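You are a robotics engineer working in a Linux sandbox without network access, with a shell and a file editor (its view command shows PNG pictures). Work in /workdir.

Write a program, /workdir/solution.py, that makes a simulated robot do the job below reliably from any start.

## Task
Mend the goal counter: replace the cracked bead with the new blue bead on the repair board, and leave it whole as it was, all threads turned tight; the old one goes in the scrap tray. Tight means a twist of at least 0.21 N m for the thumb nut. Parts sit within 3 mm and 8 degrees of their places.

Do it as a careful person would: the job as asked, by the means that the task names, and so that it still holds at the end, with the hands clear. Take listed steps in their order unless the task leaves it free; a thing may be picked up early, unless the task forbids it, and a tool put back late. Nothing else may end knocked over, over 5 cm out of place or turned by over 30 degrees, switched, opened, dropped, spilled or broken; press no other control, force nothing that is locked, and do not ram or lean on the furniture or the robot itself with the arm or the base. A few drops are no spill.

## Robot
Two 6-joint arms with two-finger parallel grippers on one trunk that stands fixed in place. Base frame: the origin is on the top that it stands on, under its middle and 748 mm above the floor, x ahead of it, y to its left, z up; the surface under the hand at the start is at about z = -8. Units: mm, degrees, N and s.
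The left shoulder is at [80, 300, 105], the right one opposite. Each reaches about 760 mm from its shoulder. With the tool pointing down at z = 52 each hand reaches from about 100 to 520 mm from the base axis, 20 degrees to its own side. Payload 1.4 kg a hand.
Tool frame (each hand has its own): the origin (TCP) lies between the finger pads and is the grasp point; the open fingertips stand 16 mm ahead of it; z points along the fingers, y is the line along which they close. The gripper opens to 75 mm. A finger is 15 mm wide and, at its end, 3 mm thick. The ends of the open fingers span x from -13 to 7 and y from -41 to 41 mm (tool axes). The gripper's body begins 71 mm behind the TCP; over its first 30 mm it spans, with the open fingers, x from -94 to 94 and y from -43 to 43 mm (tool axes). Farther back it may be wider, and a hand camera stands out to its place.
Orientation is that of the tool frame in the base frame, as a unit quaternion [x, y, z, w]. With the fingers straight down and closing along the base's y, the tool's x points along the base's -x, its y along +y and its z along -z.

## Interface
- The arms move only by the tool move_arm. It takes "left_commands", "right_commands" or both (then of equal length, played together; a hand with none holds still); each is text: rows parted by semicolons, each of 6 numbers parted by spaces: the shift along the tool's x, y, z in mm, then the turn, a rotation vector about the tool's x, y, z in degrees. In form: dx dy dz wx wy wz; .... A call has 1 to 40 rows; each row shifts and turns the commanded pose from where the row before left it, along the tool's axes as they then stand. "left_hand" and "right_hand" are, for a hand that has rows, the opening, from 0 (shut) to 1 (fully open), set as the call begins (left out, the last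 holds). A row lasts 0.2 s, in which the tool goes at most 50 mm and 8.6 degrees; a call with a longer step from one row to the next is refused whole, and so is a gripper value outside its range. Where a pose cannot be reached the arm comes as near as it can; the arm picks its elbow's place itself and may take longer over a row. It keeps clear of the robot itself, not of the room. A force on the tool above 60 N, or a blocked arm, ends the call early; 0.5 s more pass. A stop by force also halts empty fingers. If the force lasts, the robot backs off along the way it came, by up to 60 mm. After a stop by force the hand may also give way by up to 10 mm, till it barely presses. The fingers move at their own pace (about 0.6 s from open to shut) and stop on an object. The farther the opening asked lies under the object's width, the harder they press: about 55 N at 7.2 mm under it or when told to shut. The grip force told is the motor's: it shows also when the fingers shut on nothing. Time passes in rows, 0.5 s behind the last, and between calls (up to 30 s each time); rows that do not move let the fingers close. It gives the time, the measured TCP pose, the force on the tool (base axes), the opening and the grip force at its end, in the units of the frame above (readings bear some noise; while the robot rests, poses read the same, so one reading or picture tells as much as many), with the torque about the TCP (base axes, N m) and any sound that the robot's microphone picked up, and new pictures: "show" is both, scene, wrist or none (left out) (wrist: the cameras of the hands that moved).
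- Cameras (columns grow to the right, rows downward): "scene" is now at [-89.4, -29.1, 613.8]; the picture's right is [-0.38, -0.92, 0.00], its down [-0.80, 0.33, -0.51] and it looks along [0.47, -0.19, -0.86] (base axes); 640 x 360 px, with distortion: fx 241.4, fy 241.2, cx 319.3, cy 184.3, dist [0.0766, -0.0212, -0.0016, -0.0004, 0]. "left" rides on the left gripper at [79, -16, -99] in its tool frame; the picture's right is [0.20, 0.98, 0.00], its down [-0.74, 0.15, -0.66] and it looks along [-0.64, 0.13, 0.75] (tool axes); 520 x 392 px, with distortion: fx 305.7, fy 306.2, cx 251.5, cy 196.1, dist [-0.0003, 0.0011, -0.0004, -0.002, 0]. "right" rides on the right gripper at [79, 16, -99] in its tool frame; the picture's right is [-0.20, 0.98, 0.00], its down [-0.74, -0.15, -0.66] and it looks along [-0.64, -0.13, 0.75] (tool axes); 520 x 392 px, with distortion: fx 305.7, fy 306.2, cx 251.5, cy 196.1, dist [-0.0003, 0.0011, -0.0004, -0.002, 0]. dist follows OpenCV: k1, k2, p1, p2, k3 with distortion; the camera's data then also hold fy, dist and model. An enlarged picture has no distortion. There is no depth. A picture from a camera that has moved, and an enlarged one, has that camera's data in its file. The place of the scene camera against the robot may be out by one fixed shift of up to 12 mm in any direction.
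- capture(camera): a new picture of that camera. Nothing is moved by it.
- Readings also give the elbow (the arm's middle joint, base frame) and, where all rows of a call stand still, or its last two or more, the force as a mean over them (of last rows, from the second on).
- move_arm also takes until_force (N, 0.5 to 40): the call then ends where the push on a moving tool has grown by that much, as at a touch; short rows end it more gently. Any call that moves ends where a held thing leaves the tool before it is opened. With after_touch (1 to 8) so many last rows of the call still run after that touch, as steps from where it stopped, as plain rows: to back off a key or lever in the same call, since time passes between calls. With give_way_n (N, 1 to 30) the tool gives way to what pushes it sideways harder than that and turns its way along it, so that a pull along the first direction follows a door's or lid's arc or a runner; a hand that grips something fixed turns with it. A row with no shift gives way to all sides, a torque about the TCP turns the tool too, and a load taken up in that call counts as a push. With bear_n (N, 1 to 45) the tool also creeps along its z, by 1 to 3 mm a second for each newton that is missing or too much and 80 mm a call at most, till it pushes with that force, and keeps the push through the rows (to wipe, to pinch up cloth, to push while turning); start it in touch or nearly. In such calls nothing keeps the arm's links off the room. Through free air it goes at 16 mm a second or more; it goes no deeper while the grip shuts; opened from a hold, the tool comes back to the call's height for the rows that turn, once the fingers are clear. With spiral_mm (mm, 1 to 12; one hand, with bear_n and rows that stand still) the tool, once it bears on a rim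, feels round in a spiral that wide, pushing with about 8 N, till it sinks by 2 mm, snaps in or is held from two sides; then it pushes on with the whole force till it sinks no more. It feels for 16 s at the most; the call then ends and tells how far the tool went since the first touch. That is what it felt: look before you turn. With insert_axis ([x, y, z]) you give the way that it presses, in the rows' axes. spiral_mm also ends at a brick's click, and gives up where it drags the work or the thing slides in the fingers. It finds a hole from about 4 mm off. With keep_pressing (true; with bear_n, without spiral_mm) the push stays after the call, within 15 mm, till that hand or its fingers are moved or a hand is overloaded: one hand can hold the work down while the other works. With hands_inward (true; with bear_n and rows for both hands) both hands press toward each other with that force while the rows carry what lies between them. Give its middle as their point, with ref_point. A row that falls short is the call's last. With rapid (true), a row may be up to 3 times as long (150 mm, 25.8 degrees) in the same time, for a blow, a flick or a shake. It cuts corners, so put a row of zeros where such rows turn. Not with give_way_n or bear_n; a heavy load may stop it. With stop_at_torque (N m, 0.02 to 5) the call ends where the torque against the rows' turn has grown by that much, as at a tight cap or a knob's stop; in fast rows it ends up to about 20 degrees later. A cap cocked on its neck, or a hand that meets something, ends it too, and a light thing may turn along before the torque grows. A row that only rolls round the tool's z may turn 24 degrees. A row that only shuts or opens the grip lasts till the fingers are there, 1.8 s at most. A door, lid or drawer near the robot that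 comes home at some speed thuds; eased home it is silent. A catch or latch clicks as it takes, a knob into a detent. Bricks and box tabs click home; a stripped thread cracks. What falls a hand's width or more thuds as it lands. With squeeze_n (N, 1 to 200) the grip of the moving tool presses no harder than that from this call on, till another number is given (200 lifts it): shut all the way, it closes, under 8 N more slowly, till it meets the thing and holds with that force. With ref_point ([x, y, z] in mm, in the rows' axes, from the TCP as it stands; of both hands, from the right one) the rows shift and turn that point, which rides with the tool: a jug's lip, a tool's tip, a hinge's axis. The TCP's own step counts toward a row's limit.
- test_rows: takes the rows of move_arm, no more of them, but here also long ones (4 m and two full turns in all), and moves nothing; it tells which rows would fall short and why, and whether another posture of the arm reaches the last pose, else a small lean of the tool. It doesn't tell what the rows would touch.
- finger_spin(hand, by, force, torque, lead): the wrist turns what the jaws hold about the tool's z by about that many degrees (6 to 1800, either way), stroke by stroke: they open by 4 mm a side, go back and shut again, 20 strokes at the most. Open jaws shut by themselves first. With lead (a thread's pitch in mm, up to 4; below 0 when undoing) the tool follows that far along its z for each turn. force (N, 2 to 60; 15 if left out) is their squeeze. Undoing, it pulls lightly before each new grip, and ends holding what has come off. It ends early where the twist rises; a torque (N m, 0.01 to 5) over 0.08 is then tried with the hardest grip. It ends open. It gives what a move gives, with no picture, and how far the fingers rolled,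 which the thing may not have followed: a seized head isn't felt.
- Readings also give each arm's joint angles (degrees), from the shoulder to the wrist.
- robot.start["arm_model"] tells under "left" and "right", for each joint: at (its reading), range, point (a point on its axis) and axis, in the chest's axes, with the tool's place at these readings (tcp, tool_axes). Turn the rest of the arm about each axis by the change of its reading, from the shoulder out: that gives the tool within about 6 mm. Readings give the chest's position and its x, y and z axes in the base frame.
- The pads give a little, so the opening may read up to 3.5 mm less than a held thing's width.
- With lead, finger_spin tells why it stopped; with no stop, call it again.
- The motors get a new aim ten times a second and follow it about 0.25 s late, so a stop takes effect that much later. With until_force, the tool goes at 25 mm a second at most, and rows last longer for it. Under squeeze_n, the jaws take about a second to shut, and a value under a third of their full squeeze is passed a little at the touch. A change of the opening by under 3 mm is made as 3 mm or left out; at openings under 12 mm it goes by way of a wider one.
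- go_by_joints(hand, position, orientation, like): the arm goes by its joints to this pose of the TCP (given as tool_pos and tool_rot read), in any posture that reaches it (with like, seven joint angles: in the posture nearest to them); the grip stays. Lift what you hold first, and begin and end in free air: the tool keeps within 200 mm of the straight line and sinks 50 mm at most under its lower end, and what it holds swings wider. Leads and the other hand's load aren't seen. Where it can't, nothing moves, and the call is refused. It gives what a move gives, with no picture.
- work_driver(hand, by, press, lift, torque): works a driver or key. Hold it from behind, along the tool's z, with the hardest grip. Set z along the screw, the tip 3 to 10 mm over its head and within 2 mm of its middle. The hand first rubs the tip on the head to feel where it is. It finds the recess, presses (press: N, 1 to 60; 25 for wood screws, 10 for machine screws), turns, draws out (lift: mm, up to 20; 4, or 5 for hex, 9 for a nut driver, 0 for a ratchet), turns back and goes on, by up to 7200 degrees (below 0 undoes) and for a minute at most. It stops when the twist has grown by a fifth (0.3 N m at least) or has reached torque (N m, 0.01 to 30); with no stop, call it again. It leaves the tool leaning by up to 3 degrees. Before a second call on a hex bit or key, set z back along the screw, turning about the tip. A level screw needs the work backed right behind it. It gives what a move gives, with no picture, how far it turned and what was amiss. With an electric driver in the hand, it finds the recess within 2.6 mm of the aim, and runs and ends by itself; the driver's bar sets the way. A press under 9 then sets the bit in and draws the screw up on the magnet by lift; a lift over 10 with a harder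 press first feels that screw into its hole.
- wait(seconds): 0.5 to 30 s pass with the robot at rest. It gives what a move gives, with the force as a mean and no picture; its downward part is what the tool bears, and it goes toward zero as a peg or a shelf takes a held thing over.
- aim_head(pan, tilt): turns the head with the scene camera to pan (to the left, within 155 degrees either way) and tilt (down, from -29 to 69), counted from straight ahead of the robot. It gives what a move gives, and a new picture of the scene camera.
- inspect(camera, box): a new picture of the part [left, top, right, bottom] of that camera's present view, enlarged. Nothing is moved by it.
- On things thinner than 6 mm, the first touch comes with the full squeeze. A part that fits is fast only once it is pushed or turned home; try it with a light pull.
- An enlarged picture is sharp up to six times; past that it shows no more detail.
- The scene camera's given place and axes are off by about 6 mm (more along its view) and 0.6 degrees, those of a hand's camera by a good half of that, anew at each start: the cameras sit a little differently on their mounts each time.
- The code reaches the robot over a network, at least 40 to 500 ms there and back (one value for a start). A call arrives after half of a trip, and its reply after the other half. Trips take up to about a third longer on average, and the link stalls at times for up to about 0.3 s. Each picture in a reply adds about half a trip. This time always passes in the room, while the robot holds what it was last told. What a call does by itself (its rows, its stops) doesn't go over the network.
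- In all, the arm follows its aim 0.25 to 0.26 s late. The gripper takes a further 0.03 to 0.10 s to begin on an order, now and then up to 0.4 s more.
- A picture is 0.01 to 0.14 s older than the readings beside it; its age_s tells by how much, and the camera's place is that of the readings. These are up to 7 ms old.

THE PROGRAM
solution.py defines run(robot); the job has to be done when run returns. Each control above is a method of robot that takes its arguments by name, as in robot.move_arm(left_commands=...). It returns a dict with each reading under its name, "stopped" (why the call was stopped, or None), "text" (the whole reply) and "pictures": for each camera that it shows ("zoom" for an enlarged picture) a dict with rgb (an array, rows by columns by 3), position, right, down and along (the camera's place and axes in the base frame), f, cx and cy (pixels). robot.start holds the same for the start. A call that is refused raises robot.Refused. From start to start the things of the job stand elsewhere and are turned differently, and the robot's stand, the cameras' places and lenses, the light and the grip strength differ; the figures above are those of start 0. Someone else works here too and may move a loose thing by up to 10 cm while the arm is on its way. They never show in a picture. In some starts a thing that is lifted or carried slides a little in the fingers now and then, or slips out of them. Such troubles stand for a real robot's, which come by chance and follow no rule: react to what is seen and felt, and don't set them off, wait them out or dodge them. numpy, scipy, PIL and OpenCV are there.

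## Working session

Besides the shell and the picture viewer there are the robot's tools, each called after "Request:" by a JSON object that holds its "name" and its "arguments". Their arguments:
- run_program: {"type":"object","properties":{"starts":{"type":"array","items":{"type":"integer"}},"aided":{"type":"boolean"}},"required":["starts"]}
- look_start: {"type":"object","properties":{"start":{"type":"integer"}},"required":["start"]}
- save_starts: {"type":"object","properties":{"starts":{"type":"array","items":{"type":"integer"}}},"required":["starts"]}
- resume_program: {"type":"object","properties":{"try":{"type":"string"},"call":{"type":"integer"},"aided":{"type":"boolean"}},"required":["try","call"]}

Start 0 reads:
time_s: 0.0
left_tool_pos: [305.7, 294.4, 140.3]
left_tool_rot: [-0.002, 1.0, -0.005, -0.007]
left_contact_force: [0.0, -1.0, 0.1]
left_moment: [0.0, 0.02, -0.02]
left_width: 74.9
left_finger_force: 0.1
left_joint angles: [0.7, 4.6, 0.0, 96.5, 79.6, 89.4, 0.9]
left_elbow: [100.8, 299.1, 368.0]
right_tool_pos: [399.7, -294.5, 126.6]
right_tool_rot: [0.003, 1.0, 0.006, -0.01]
right_contact_force: [0.4, 0.4, -0.9]
right_moment: [0.0, 0.01, 0.04]
right_width: 74.9
right_finger_force: 0.0
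right_joint angles: [0.5, 26.4, 0.0, 71.9, 82.8, 89.3, 0.9]
right_elbow: [196.8, -298.9, 342.0]
chest position: [-0.2, -0.1, 105.0]
chest axes: [[1.0, 0.0, 0.0], [0.0, 1.0, 0.0], [0.0, 0.0, 1.0]]
head pan, tilt: [-22.4, 59.5]
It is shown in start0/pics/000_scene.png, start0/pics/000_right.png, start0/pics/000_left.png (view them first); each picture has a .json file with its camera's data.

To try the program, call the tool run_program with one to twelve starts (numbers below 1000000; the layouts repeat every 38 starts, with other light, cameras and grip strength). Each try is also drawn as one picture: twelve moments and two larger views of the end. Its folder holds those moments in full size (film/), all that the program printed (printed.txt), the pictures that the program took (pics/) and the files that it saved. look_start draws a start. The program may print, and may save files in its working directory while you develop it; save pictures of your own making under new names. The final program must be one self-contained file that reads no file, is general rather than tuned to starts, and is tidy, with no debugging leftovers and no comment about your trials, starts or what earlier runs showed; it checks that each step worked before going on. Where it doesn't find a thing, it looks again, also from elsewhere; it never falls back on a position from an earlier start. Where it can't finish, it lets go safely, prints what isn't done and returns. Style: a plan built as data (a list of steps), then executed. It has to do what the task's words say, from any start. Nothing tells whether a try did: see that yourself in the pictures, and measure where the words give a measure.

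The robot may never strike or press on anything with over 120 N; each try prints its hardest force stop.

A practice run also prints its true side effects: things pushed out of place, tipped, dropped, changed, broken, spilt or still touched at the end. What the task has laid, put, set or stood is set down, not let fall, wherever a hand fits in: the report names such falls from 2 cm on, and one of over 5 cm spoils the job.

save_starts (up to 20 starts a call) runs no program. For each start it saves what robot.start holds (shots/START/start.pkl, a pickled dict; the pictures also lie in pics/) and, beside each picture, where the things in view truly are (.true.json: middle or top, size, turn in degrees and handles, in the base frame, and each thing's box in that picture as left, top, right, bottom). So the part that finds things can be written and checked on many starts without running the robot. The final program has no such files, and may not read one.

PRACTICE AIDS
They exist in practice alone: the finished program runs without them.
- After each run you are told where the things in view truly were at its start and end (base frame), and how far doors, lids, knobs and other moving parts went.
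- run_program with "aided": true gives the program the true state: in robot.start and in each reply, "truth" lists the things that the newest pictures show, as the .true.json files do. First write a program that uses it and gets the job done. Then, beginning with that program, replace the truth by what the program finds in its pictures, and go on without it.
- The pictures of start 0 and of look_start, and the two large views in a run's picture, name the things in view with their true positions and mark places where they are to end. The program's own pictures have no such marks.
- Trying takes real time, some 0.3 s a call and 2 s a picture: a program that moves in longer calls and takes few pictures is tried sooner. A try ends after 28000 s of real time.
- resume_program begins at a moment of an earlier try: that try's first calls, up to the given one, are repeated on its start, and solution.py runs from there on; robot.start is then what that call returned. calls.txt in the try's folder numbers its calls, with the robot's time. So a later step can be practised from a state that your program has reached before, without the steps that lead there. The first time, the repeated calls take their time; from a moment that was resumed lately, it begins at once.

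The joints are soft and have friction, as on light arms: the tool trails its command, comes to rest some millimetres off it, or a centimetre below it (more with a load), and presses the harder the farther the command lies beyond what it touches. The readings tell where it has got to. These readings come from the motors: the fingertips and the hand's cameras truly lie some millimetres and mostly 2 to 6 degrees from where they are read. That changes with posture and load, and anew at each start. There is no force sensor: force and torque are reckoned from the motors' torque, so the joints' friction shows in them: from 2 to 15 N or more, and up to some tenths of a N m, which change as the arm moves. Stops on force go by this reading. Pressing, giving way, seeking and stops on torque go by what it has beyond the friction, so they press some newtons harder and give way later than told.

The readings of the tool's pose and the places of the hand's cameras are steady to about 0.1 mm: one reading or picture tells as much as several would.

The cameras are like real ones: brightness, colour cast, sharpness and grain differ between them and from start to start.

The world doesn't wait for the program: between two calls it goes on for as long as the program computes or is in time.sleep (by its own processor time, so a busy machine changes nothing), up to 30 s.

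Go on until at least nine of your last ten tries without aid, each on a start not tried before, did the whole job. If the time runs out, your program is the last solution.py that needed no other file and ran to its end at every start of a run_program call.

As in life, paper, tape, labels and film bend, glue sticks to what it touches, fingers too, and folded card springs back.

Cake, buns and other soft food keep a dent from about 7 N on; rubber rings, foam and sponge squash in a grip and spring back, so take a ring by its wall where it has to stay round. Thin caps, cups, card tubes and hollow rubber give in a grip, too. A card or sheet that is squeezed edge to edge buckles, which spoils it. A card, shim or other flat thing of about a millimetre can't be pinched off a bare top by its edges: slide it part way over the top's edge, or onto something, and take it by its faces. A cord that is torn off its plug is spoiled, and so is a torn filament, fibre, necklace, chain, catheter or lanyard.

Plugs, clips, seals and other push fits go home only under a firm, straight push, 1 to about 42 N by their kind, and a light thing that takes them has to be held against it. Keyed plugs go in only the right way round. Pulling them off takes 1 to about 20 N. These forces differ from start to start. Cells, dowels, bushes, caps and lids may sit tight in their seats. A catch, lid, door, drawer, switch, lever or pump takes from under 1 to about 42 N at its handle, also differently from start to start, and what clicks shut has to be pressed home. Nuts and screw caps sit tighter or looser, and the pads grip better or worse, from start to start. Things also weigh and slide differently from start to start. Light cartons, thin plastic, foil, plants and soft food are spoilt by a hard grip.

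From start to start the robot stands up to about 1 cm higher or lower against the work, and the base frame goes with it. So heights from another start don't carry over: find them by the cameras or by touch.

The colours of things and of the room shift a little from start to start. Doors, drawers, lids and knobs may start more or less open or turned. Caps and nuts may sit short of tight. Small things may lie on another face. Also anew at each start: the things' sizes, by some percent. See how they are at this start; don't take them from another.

```bash
cd /workdir && ls -laR . | head -50 && cat start0/pics/*.json
```

```text
.:
total 16
drwxr-xr-x  4 agent agent 4096 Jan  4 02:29 .
drwxr-xr-x 22 root  root  4096 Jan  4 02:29 ..
drwxr-xr-x  2 agent agent 4096 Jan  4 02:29 pics
drwxr-xr-x  3 agent agent 4096 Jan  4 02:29 start0

./pics:
total 8
drwxr-xr-x 2 agent agent 4096 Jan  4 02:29 .
drwxr-xr-x 4 agent agent 4096 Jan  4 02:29 ..

./start0:
total 12
drwxr-xr-x 3 agent agent 4096 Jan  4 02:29 .
drwxr-xr-x 4 agent agent 4096 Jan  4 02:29 ..
drwxr-xr-x 2 agent agent 4096 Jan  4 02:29 pics

./start0/pics:
total 988
drwxr-xr-x 2 agent agent   4096 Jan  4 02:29 .
drwxr-xr-x 3 agent agent   4096 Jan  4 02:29 ..
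-rw-r--r-- 1 agent agent    275 Jan  1  1970 000_left.json
-rw-r--r-- 1 agent agent 290588 Jan  1  1970 000_left.png
-rw-r--r-- 1 agent agent    276 Jan  1  1970 000_right.json
-rw-r--r-- 1 agent agent 310896 Jan  1  1970 000_right.png
-rw-r--r-- 1 agent agent    276 Jan  1  1970 000_scene.json
-rw-r--r-- 1 agent agent 386109 Jan  1  1970 000_scene.png
{"position": [228.1, 279.5, 240.8], "right": [-0.2061, 0.9785, -0.0079], "down": [0.7468, 0.1625, 0.6449], "along": [0.6323, 0.1269, -0.7642], "f": 305.7, "cx": 251.5, "cy": 196.1, "fy": 306.2, "dist": [-0.0003, 0.0011, -0.0004, -0.002, 0], "model": "radial", "age_s": 0.018}{"position": [323.7, -278.9, 228.0], "right": [0.2095, 0.9778, 0.0065], "down": [0.7498, -0.1649, 0.6408], "along": [0.6276, -0.1294, -0.7677], "f": 305.7, "cx": 251.5, "cy": 196.1, "fy": 306.2, "dist": [-0.0003, 0.0011, -0.0004, -0.002, 0], "model": "radial", "age_s": 0.026}{"position": [-89.4, -29.1, 613.8], "right": [-0.3814, -0.9244, 0.0], "down": [-0.7962, 0.3285, -0.5081], "along": [0.4697, -0.1938, -0.8613], "f": 241.4, "cx": 319.3, "cy": 184.3, "fy": 241.2, "dist": [0.0766, -0.0212, -0.0016, -0.0004, 0], "model": "radial", "age_s": 0.041}
```

View /workdir/start0/pics/000_scene.png

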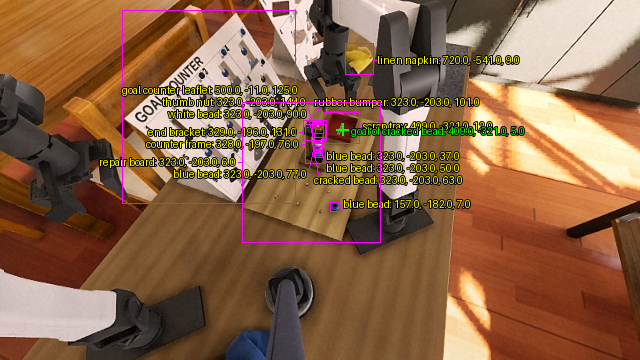

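View /workdir/start0/pics/000_right.png

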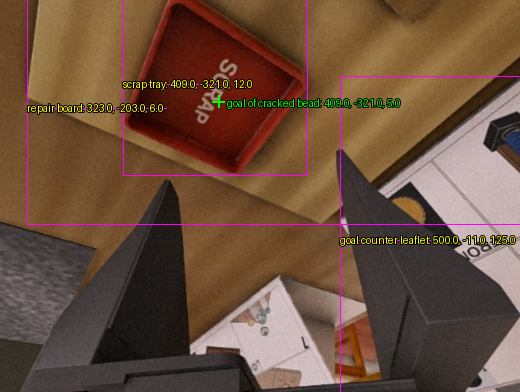

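View /workdir/start0/pics/000_left.png

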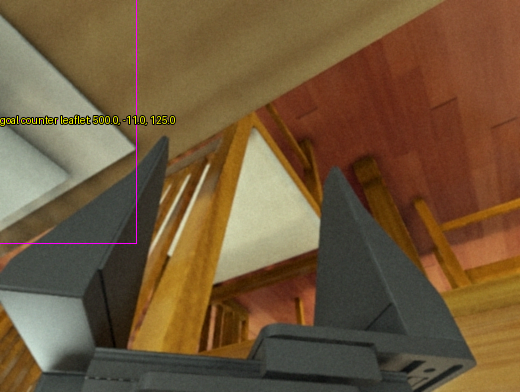

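Request:
{"name": "save_starts", "arguments": {"starts": [0,1,2,3,4,5,6,7,8,9,10,11,12,13,14,15,16,17,18,19]}}

```text
shots/0: start.pkl, pics/000_scene.true.json, pics/000_right.true.json, pics/000_left.true.json
shots/1: start.pkl, pics/000_scene.true.json, pics/000_right.true.json, pics/000_left.true.json
shots/2: start.pkl, pics/000_scene.true.json, pics/000_right.true.json, pics/000_left.true.json
shots/3: start.pkl, pics/000_scene.true.json, pics/000_right.true.json, pics/000_left.true.json
shots/4: start.pkl, pics/000_scene.true.json, pics/000_right.true.json, pics/000_left.true.json
shots/5: start.pkl, pics/000_scene.true.json, pics/000_right.true.json, pics/000_left.true.json
shots/6: start.pkl, pics/000_scene.true.json, pics/000_right.true.json, pics/000_left.true.json
shots/7: start.pkl, pics/000_scene.true.json, pics/000_right.true.json, pics/000_left.true.json
shots/8: start.pkl, pics/000_scene.true.json, pics/000_right.true.json, pics/000_left.true.json
shots/9: start.pkl, pics/000_scene.true.json, pics/000_right.true.json, pics/000_left.true.json
shots/10: start.pkl, pics/000_scene.true.json, pics/000_right.true.json, pics/000_left.true.json
shots/11: start.pkl, pics/000_scene.true.json, pics/000_right.true.json, pics/000_left.true.json
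shots/12: start.pkl, pics/000_scene.true.json, pics/000_right.true.json, pics/000_left.true.json
shots/13: start.pkl, pics/000_scene.true.json, pics/000_right.true.json, pics/000_left.true.json
shots/14: start.pkl, pics/000_scene.true.json, pics/000_right.true.json, pics/000_left.true.json
shots/15: start.pkl, pics/000_scene.true.json, pics/000_right.true.json, pics/000_left.true.json
shots/16: start.pkl, pics/000_scene.true.json, pics/000_right.true.json, pics/000_left.true.json
shots/17: start.pkl, pics/000_scene.true.json, pics/000_right.true.json, pics/000_left.true.json
shots/18: start.pkl, pics/000_scene.true.json, pics/000_right.true.json, pics/000_left.true.json
shots/19: start.pkl, pics/000_scene.true.json, pics/000_right.true.json, pics/000_left.true.json
```

Request:
{"name": "save_starts", "arguments": {"starts": [20,21,22,23,24,25,26,27,28,29,30,31,32,33,34,35,36,37]}}

```text
shots/20: start.pkl, pics/000_scene.true.json, pics/000_right.true.json, pics/000_left.true.json
shots/21: start.pkl, pics/000_scene.true.json, pics/000_right.true.json, pics/000_left.true.json
shots/22: start.pkl, pics/000_scene.true.json, pics/000_right.true.json, pics/000_left.true.json
shots/23: start.pkl, pics/000_scene.true.json, pics/000_right.true.json, pics/000_left.true.json
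shots/24: start.pkl, pics/000_scene.true.json, pics/000_right.true.json, pics/000_left.true.json
shots/25: start.pkl, pics/000_scene.true.json, pics/000_right.true.json, pics/000_left.true.json
shots/26: start.pkl, pics/000_scene.true.json, pics/000_right.true.json, pics/000_left.true.json
shots/27: start.pkl, pics/000_scene.true.json, pics/000_right.true.json, pics/000_left.true.json
shots/28: start.pkl, pics/000_scene.true.json, pics/000_right.true.json, pics/000_left.true.json
shots/29: start.pkl, pics/000_scene.true.json, pics/000_right.true.json, pics/000_left.true.json
shots/30: start.pkl, pics/000_scene.true.json, pics/000_right.true.json, pics/000_left.true.json
shots/31: start.pkl, pics/000_scene.true.json, pics/000_right.true.json, pics/000_left.true.json
shots/32: start.pkl, pics/000_scene.true.json, pics/000_right.true.json, pics/000_left.true.json
shots/33: start.pkl, pics/000_scene.true.json, pics/000_right.true.json, pics/000_left.true.json
shots/34: start.pkl, pics/000_scene.true.json, pics/000_right.true.json, pics/000_left.true.json
shots/35: start.pkl, pics/000_scene.true.json, pics/000_right.true.json, pics/000_left.true.json
shots/36: start.pkl, pics/000_scene.true.json, pics/000_right.true.json, pics/000_left.true.json
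shots/37: start.pkl, pics/000_scene.true.json, pics/000_right.true.json, pics/000_left.true.json
```

Request:
{"name": "look_start", "arguments": {"start": 1}}

```text
time_s: 0.0
left_tool_pos: [397.5, 297.5, 118.3]
left_tool_rot: [-0.005, 1.0, -0.003, -0.006]
left_contact_force: [1.0, 0.1, 0.5]
left_moment: [0.02, -0.02, -0.03]
left_width: 74.9
left_finger_force: 0.1
left_joint angles: [0.2, 25.3, 0.0, 75.2, 80.2, 89.6, 0.8]
left_elbow: [193.1, 299.8, 343.9]
right_tool_pos: [397.3, -293.2, 124.8]
right_tool_rot: [0.003, 1.0, 0.007, -0.009]
right_contact_force: [-0.4, 0.7, -0.2]
right_moment: [0.0, -0.01, -0.02]
right_width: 74.9
right_finger_force: 0.0
right_joint angles: [0.6, 25.7, 0.0, 73.2, 82.1, 89.2, 0.9]
right_elbow: [194.0, -299.1, 342.9]
chest position: [0.1, -0.1, 105.1]
chest axes: [[1.0, 0.0, 0.0], [0.0, 1.0, 0.0], [0.0, 0.0, 1.0]]
head pan, tilt: [36.1, 48.3]
pictures: runs/003_start1/pics/000_scene.png, runs/003_start1/pics/000_right.png, runs/003_start1/pics/000_left.png
```

```bash
cd /workdir && cat shots/0/pics/000_scene.true.json; echo; ls shots/0/pics; python3 -c "
import pickle
d=pickle.load(open('shots/0/start.pkl','rb'))
for k,v in d.items():
    if k=='pictures':
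        for c,p in v.items(): print(c,{kk:(vv if kk!='rgb' else vv.shape) for kk,vv in p.items()})
    else: print(k,repr(v))
"; nproc; free -g; python3 -V; pip list 2>/dev/null
```

```text
{"time_s": 0.0, "things": [{"name": "blue bead", "centre": [323.0, -203.0, 37.0], "size": [25.0, 25.0, 13.0], "yaw": -43.0, "tilt": 0, "foot_top_z": [30.0, 43.0], "box": [314, 153, 322, 157]}, {"name": "blue bead", "centre": [323.0, -203.0, 50.0], "size": [25.0, 25.0, 13.0], "yaw": -43.0, "tilt": 0, "foot_top_z": [43.0, 57.0], "box": [314, 150, 322, 155]}, {"name": "blue bead", "centre": [157.0, -182.0, 7.0], "size": [25.0, 25.0, 13.0], "yaw": 107.0, "tilt": 0, "foot_top_z": [1.0, 14.0], "box": [330, 202, 339, 211]}, {"name": "blue bead", "centre": [323.0, -203.0, 77.0], "size": [25.0, 25.0, 13.0], "yaw": -43.0, "tilt": 0, "foot_top_z": [70.0, 83.0], "box": [313, 143, 322, 149]}, {"name": "white bead", "centre": [323.0, -203.0, 90.0], "size": [25.0, 25.0, 13.0], "yaw": -43.0, "tilt": 0, "foot_top_z": [83.0, 97.0], "box": [313, 140, 322, 146]}, {"name": "rubber bumper", "centre": [323.0, -203.0, 101.0], "size": [21.0, 21.0, 9.0], "yaw": -43.0, "tilt": 0, "foot_top_z": [97.0, 105.0], "box": [314, 137, 322, 142]}, {"name": "end bracket", "centre": [329.0, -196.0, 131.0], "size": [38.0, 53.0, 13.0], "yaw": -43.0, "tilt": 0, "foot_top_z": [125.0, 138.0], "box": [303, 120, 326, 140]}, {"name": "thumb nut", "centre": [323.0, -203.0, 144.0], "size": [29.0, 29.0, 12.0], "yaw": -43.0, "tilt": 0, "foot_top_z": [138.0, 151.0], "box": [312, 122, 323, 133]}, {"name": "cracked bead", "centre": [323.0, -203.0, 63.0], "size": [25.0, 25.0, 13.0], "yaw": -43.0, "tilt": 0, "foot_top_z": [57.0, 70.0], "box": [314, 146, 322, 152]}, {"name": "scrap", "top": [409.0, -321.0, 5.0], "size": [91.0, 91.0], "yaw":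 -43.0}, {"name": "scrap tray", "centre": [409.0, -321.0, 12.0], "size": [97.0, 97.0, 22.0], "yaw": -43.0, "tilt": 0, "foot_top_z": [1.0, 22.0], "box": [323, 112, 359, 143]}, {"name": "counter frame", "centre": [328.0, -197.0, 76.0], "size": [38.0, 50.0, 151.0], "yaw": -43.0, "tilt": 0, "foot_top_z": [1.0, 152.0], "box": [305, 124, 325, 163]}, {"name": "repair board", "centre": [323.0, -203.0, 6.0], "size": [439.0, 286.0, 28.0], "yaw": -43.0, "tilt": 0, "foot_top_z": [-8.0, 20.0], "box": [242, 102, 380, 242]}, {"name": "goal counter leaflet", "centre": [500.0, -11.0, 125.0], "size": [420.0, 193.0, 265.0], "yaw": -44.0, "tilt": 0, "foot_top_z": [-8.0, 257.0], "box": [122, 10, 295, 203]}, {"name": "linen napkin", "centre": [720.0, -541.0, 9.0], "corners": [[684.0, -445.0, -6.0], [631.0, -441.0, -7.0], [703.0, -600.0, 9.0], [817.0, -550.0, 13.0]], "top_z": 40.0, "own_corners": [[724.0, -515.0, -7.0], [807.0, -569.0, -5.0], [817.0, -550.0, 13.0], [631.0, -441.0, -7.0]], "lies_open": 0.28, "box": [345, 43, 373, 74]}]}
000_left.json
000_left.png
000_left.true.json
000_right.json
000_right.png
000_right.true.json
000_scene.json
000_scene.png
000_scene.true.json
stopped None
text 'time_s: 0.0\nleft_tool_pos: [305.7, 294.4, 140.3]\nleft_tool_rot: [-0.002, 1.0, -0.005, -0.007]\nleft_contact_force: [0.0, -1.0, 0.1]\nleft_moment: [0.0, 0.02, -0.02]\nleft_width: 74.9\nleft_finger_force: 0.1\nleft_joint angles: [0.7, 4.6, 0.0, 96.5, 79.6, 89.4, 0.9]\nleft_elbow: [100.8, 299.1, 368.0]\nright_tool_pos: [399.7, -294.5, 126.6]\nright_tool_rot: [0.003, 1.0, 0.006, -0.01]\nright_contact_force: [0.4, 0.4, -0.9]\nright_moment: [0.0, 0.01, 0.04]\nright_width: 74.9\nright_finger_force: 0.0\nright_joint angles: [0.5, 26.4, 0.0, 71.9, 82.8, 89.3, 0.9]\nright_elbow: [196.8, -298.9, 342.0]\nchest position: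 [-0.2, -0.1, 105.0]\nchest axes: [[1.0, 0.0, 0.0], [0.0, 1.0, 0.0], [0.0, 0.0, 1.0]]\nhead pan, tilt: [-22.4, 59.5]'
time_s 0.0
left_tool_pos [305.7, 294.4, 140.3]
left_tool_rot [-0.002, 1.0, -0.005, -0.007]
left_contact_force [0.0, -1.0, 0.1]
left_moment [0.0, 0.02, -0.02]
left_width 74.9
left_finger_force 0.1
left_joint angles [0.7, 4.6, 0.0, 96.5, 79.6, 89.4, 0.9]
left_elbow [100.8, 299.1, 368.0]
right_tool_pos [399.7, -294.5, 126.6]
right_tool_rot [0.003, 1.0, 0.006, -0.01]
right_contact_force [0.4, 0.4, -0.9]
right_moment [0.0, 0.01, 0.04]
right_width 74.9
right_finger_force 0.0
right_joint angles [0.5, 26.4, 0.0, 71.9, 82.8, 89.3, 0.9]
right_elbow [196.8, -298.9, 342.0]
chest position [-0.2, -0.1, 105.0]
chest axes [[1.0, 0.0, 0.0], [0.0, 1.0, 0.0], [0.0, 0.0, 1.0]]
head pan, tilt [-22.4, 59.5]
scene {'position': array([-89.4, -29.1, 613.8]), 'right': array([-0.3814, -0.9244,  0.    ]), 'down': array([-0.7962,  0.3285, -0.5081]), 'along': array([ 0.4697, -0.1938, -0.8613]), 'f': 241.4, 'cx': 319.3, 'cy': 184.3, 'fy': 241.2, 'dist': array([ 0.0766, -0.0212, -0.0016, -0.0004,  0.    ]), 'model': 'radial', 'age_s': 0.041, 'rgb': (360, 640, 3)}
right {'position': array([ 323.7, -278.9,  228. ]), 'right': array([0.2095, 0.9778, 0.0065]), 'down': array([ 0.7498, -0.1649,  0.6408]), 'along': array([ 0.6276, -0.1294, -0.7677]), 'f': 305.7, 'cx': 251.5, 'cy': 196.1, 'fy': 306.2, 'dist': array([-0.0003,  0.0011, -0.0004, -0.002 ,  0.    ]), 'model': 'radial', 'age_s': 0.026, 'rgb': (392, 520, 3)}
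left {'position': array([228.1, 279.5, 240.8]), 'right': array([-0.2061,  0.9785, -0.0079]), 'down': array([0.7468, 0.1625, 0.6449]), 'along': array([ 0.6323,  0.1269, -0.7642]), 'f': 305.7, 'cx': 251.5, 'cy': 196.1, 'fy': 306.2, 'dist': array([-0.0003,  0.0011, -0.0004, -0.002 ,  0.    ]), 'model': 'radial', 'age_s': 0.018, 'rgb': (392, 520, 3)}
arm_model {'left': {'at': [0.71, 4.57, 0.01, 96.55, 79.64, 89.41, 0.87], 'range': [[-148.0, 173.0], [-88.0, 118.0], [0.0, 0.0], [2.0, 175.0], [-88.0, 88.0], [2.0, 178.0], [-118.0, 118.0]], 'point': [[60.0, 300.0, -40.9], [80.0, 299.7, 0.0], [80.0, 299.7, 0.0], [101.0, 299.5, 263.2], [353.0, 296.4, 274.8], [391.5, 295.9, 200.3], [351.5, 296.0, 165.6]], 'axis': [[0.0, 0.0, -1.0], [0.0124, 0.9999, 0.0], [0.0, 0.0, 0.0], [0.0124, 0.9999, 0.0], [0.0124, 0.9999, 0.0], [0.9998, -0.0123, -0.0131], [0.0133, 0.0101, 0.9999]], 'slides': [False, False, False, False, False, False, False], 'tcp': [305.8, 294.6, 35.2], 'tool_axes': [[-0.9999, -0.0028, 0.0133], [-0.003, 0.9999, -0.01], [-0.0133, -0.0101, -0.9999]]}, 'right': {'at': [0.46, 26.37, 0.0, 71.87, 82.83, 89.32, 0.85], 'range': [[-148.0, 173.0], [-88.0, 118.0], [0.0, 0.0], [2.0, 175.0], [-88.0, 88.0], [2.0, 178.0], [-118.0, 118.0]], 'point': [[60.0, -300.0, -40.9], [80.0, -299.8, 0.0], [80.0, -299.8, 0.0], [197.3, -298.9, 236.6], [448.3, -296.9, 260.8], [486.4, -296.6, 186.1], [446.3, -296.5, 151.5]], 'axis': [[0.0, 0.0, 1.0], [-0.008, 1.0, 0.0], [0.0, 0.0, 0.0], [-0.008, 1.0, 0.0], [-0.008, 1.0, 0.0], [-0.9998, -0.008, 0.0188], [-0.0189, 0.0117, -0.9998]], 'slides': [False, False, False, False, False, False, False], 'tcp': [399.8, -294.6, 21.4], 'tool_axes': [[-0.9998, 0.0069, 0.019], [0.0071, 0.9999, 0.0116], [-0.0189, 0.0117, -0.9998]]}}
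2
               total        used        free      shared  buff/cache   available
Mem:               3           0           3           0           0           3
Swap:              0           0           0
Python 3.13.15
```

View /workdir/runs/003_start1/pics/000_scene.png

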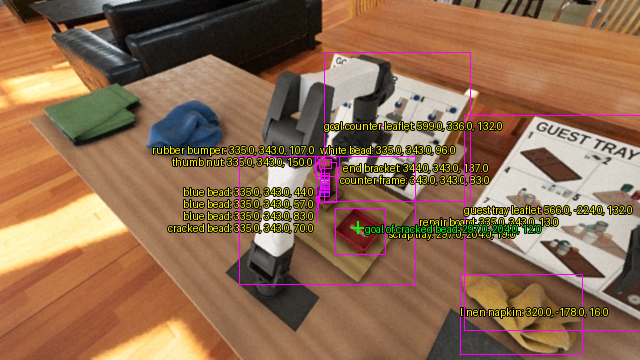

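```bash
cd /workdir && cat > tab.py <<'E'
import json,pickle,numpy as np
for s in range(38):
    th={}
    for c in ['scene','left','right']:
        for t in json.load(open(f'shots/{s}/pics/000_{c}.true.json'))['things']:
            th[(t['name'],tuple(t.get('centre',t.get('top'))))]=t
    d=pickle.load(open(f'shots/{s}/start.pkl','rb'))
    T=list(th.values())
    b=[t for t in T if t['name']=='repair board'][0]
    a=np.radians(b['yaw']);R=np.array([[np.cos(a),np.sin(a)],[-np.sin(a),np.cos(a)]])
    st=[];oth=[]
    for t in T:
        if 'centre' not in t: continue
        l=R@(np.array(t['centre'][:2])-b['centre'][:2])
        if t['name'] in('repair board',):continue
        if np.hypot(*l)<15: st.append((t['centre'][2],t['name'][:2]))
        elif 'bead' in t['name'] or t['name'] in('scrap tray','goal counter leaflet'): oth.append((t['name'][:6],l.round().astype(int).tolist(),t.get('tilt')))
    print(s,b['centre'],b['yaw'],b['size'],b['foot_top_z'][0],' '.join(n for z,n in sorted(st) if n!='co'),oth,d['head pan, tilt'])
E
python3 tab.py
```

```text
0 [323.0, -203.0, 6.0] -43.0 [439.0, 286.0, 28.0] -8.0 bl bl cr bl wh ru en th [('blue b', [-136, -98], 0), ('scrap ', [143, -28], 0), ('goal c', [-1, 261], 0)] [-22.4, 59.5]
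1 [335.0, 343.0, 13.0] -94.0 [435.0, 284.0, 27.0] -1.0 ru bl bl cr bl wh ru en th [('scrap ', [141, -28], 0), ('goal c', [-11, 264], 0)] [36.1, 48.3]
2 [336.0, -179.0, 14.0] -39.0 [462.0, 301.0, 29.0] 0.0 bl bl cr bl wh ru en th [('blue b', [-198, -67], 0), ('scrap ', [150, -30], 0), ('goal c', [-2, 265], 0)] [-19.1, 58.6]
3 [312.0, 108.0, 11.0] -89.0 [455.0, 297.0, 29.0] -4.0 bl bl cr bl wh ru en th [('blue b', [-88, -40], 0), ('goal c', [-15, 273], 0), ('scrap ', [1, -123], 0)] [-11.6, 56.1]
4 [344.0, 190.0, 8.0] -91.0 [431.0, 281.0, 27.0] -5.0 bl bl cr bl wh ru en th [('blue b', [-102, -45], 0), ('goal c', [-14, 263], 0), ('scrap ', [142, -28], 0)] [24.7, 58.0]
5 [324.0, 387.0, 10.0] -85.0 [441.0, 288.0, 28.0] -4.0 bl bl cr bl wh ru en th [('blue b', [-72, -81], 0), ('scrap ', [144, -29], 0)] [24.6, 49.6]
6 [279.0, 278.0, 10.0] -92.0 [428.0, 279.0, 27.0] -4.0 bl bl cr bl wh ru en th [('goal c', [13, 268], 0), ('scrap ', [139, -28], 0)] [17.5, 53.9]
7 [323.0, 118.0, 11.0] -87.0 [497.0, 324.0, 31.0] -4.0 bl bl cr bl wh ru en th [('blue b', [-191, -97], 0), ('goal c', [-1, 269], 0), ('scrap ', [23, -105], 0)] [24.2, 54.8]
8 [355.0, -99.0, 14.0] -42.0 [474.0, 309.0, 30.0] -1.0 bl bl cr bl wh ru en th [('blue b', [-134, 22], 0), ('scrap ', [155, -30], 0), ('goal c', [-7, 275], 0)] [-0.7, 43.1]
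9 [333.0, 326.0, 9.0] -92.0 [479.0, 312.0, 30.0] -6.0 bl bl cr bl wh ru en th [('blue b', [-115, 21], 0), ('scrap ', [156, -33], 0), ('goal c', [2, 269], 0)] [25.4, 45.3]
10 [278.0, 350.0, 14.0] -83.0 [439.0, 286.0, 28.0] 0.0 bl bl cr bl wh ru en th [('goal c', [8, 266], 0), ('scrap ', [143, -29], 0)] [32.9, 45.0]
11 [372.0, 257.0, 5.0] -95.0 [451.0, 294.0, 28.0] -9.0 bl bl cr bl wh ru en th [('blue b', [-196, -39], 0), ('scrap ', [148, -28], 0)] [5.7, 57.2]
12 [287.0, -164.0, 6.0] -92.0 [483.0, 315.0, 30.0] -9.0 bl bl cr bl wh ru en th [('blue b', [-116, -24], 0), ('scrap ', [157, -32], 0), ('goal c', [3, 273], 0)] [-22.7, 53.9]
13 [343.0, 234.0, 15.0] -94.0 [482.0, 315.0, 30.0] -1.0 bl bl cr bl wh ru en th [('blue b', [-186, -44], 0), ('goal c', [-8, 271], 0), ('scrap ', [158, -32], 0)] [41.9, 55.0]
14 [343.0, 181.0, 14.0] -93.0 [440.0, 287.0, 28.0] 0.0 bl bl cr bl wh ru en th [('blue b', [-106, -130], 0), ('goal c', [-73, 262], 0), ('scrap ', [144, -28], 0)] [38.3, 61.8]
15 [348.0, 351.0, 13.0] -91.0 [494.0, 322.0, 31.0] -3.0 ru bl bl cr bl wh ru en th [('scrap ', [109, -1], 0), ('goal c', [17, 273], 0)] [50.8, 42.3]
16 [320.0, -206.0, 10.0] -46.0 [478.0, 312.0, 30.0] -5.0 bl bl cr bl wh ru en th [('blue b', [-97, -130], 0), ('scrap ', [155, -31], 0), ('goal c', [0, 271], 0)] [-37.0, 60.5]
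17 [352.0, 345.0, 11.0] -96.0 [437.0, 285.0, 28.0] -3.0 ru bl bl cr bl wh ru en th [('blue b', [-88, -22], 0), ('goal c', [19, 276], 0), ('scrap ', [-26, -138], 0)] [53.0, 48.7]
18 [273.0, 3.0, 6.0] -97.0 [453.0, 296.0, 29.0] -9.0 bl bl cr bl wh ru en th [('blue b', [-84, 24], 0), ('goal c', [-18, 275], 0)] [0.6, 58.6]
19 [315.0, 352.0, 11.0] -89.0 [438.0, 285.0, 28.0] -3.0 bl bl cr bl wh ru en th [('scrap ', [143, -29], 0), ('goal c', [-1, 267], 0)] [41.9, 51.2]
20 [329.0, 347.0, 9.0] -93.0 [480.0, 313.0, 30.0] -6.0 bl bl cr bl wh ru en [('blue b', [-173, -125], 0), ('goal c', [-6, 274], 0), ('scrap ', [-36, -100], 0)] [58.3, 49.3]
21 [329.0, 288.0, 4.0] -91.0 [430.0, 280.0, 27.0] -10.0 bl bl cr bl wh ru th [('goal c', [-34, 270], 0), ('scrap ', [26, -93], 0)] [11.9, 58.2]
22 [328.0, 346.0, 6.0] -92.0 [481.0, 314.0, 30.0] -9.0 bl bl cr bl wh ru en th [('blue b', [62, 14], 0), ('goal c', [-2, 269], 0), ('scrap ', [2, -94], 0)] [44.4, 51.8]
23 [317.0, 58.0, 14.0] -95.0 [468.0, 305.0, 30.0] 0.0 bl bl cr bl wh ru en th [('blue b', [76, 33], 0), ('scrap ', [6, -110], 0), ('goal c', [0, 270], 0)] [15.5, 58.4]
24 [351.0, 144.0, 11.0] -97.0 [428.0, 279.0, 27.0] -3.0 bl bl cr bl wh ru en th [('blue b', [-89, 32], 0), ('goal c', [26, 269], 0), ('scrap ', [139, -28], 0)] [-8.5, 49.4]
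25 [319.0, 255.0, 11.0] -93.0 [434.0, 283.0, 27.0] -3.0 bl bl cr bl wh ru en th [('goal c', [-18, 269], 0), ('scrap ', [141, -29], 0)] [15.7, 50.0]
26 [327.0, -193.0, 12.0] -46.0 [440.0, 287.0, 28.0] -2.0 bl bl cr bl wh ru en th [('blue b', [-147, -54], 0), ('scrap ', [143, -29], 0), ('goal c', [-24, 264], 0)] [-25.9, 49.0]
27 [279.0, 413.0, 5.0] -90.0 [429.0, 279.0, 27.0] -8.0 bl bl cr bl wh ru en th [('blue b', [-133, -18], 0), ('scrap ', [-26, -103], 0), ('goal c', [-69, 271], 0)] [58.1, 43.6]
28 [283.0, 398.0, 13.0] -92.0 [481.0, 313.0, 30.0] -3.0 bl bl cr bl wh ru en th [('blue b', [-130, -153], 0), ('scrap ', [156, -32], 0)] [60.4, 50.6]
29 [326.0, 399.0, 11.0] -91.0 [462.0, 301.0, 29.0] -4.0 bl bl cr bl wh ru en th [('blue b', [-154, 7], 0), ('scrap ', [151, -30], 0)] [61.7, 60.5]
30 [308.0, 196.0, 9.0] -89.0 [449.0, 293.0, 28.0] -6.0 bl bl cr bl wh ru en th [('blue b', [-133, 14], 0), ('goal c', [33, 265], 0), ('scrap ', [147, -30], 0)] [42.4, 57.6]
31 [365.0, 263.0, 13.0] -93.0 [484.0, 316.0, 31.0] -2.0 ru bl bl cr bl wh ru en th [('blue b', [65, 6], 0), ('scrap ', [158, -31], 0)] [11.6, 58.6]
32 [362.0, 272.0, 5.0] -92.0 [453.0, 295.0, 29.0] -10.0 bl bl cr bl wh ru en th [('blue b', [-179, -119], 0), ('scrap ', [148, -30], 0)] [51.7, 44.7]
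33 [363.0, -137.0, 9.0] -87.0 [435.0, 284.0, 27.0] -5.0 ru bl bl cr bl wh ru en th [('blue b', [71, 46], 0), ('scrap ', [142, -29], 0), ('goal c', [-59, 267], 0)] [-34.4, 52.8]
34 [328.0, 198.0, 11.0] -92.0 [435.0, 284.0, 27.0] -3.0 bl bl cr bl wh ru en th [('blue b', [-74, -111], 0), ('goal c', [1, 270], 0), ('scrap ', [142, -28], 0)] [2.7, 62.6]
35 [354.0, 77.0, 11.0] -93.0 [441.0, 287.0, 28.0] -3.0 bl bl cr bl wh ru en th [('blue b', [-55, 43], 0), ('scrap ', [29, -102], 0), ('goal c', [-9, 274], 0)] [-7.9, 61.5]
36 [335.0, 202.0, 8.0] -90.0 [479.0, 312.0, 30.0] -7.0 bl bl cr bl wh ru en th [('blue b', [-71, -43], 0), ('goal c', [1, 270], 0), ('scrap ', [156, -32], 0)] [10.1, 43.1]
37 [286.0, 43.0, 10.0] -90.0 [425.0, 277.0, 27.0] -3.0 bl bl cr bl wh ru en th [('blue b', [-61, 38], 0), ('goal c', [7, 269], 0), ('scrap ', [-2, -101], 0)] [-25.7, 65.1]
```

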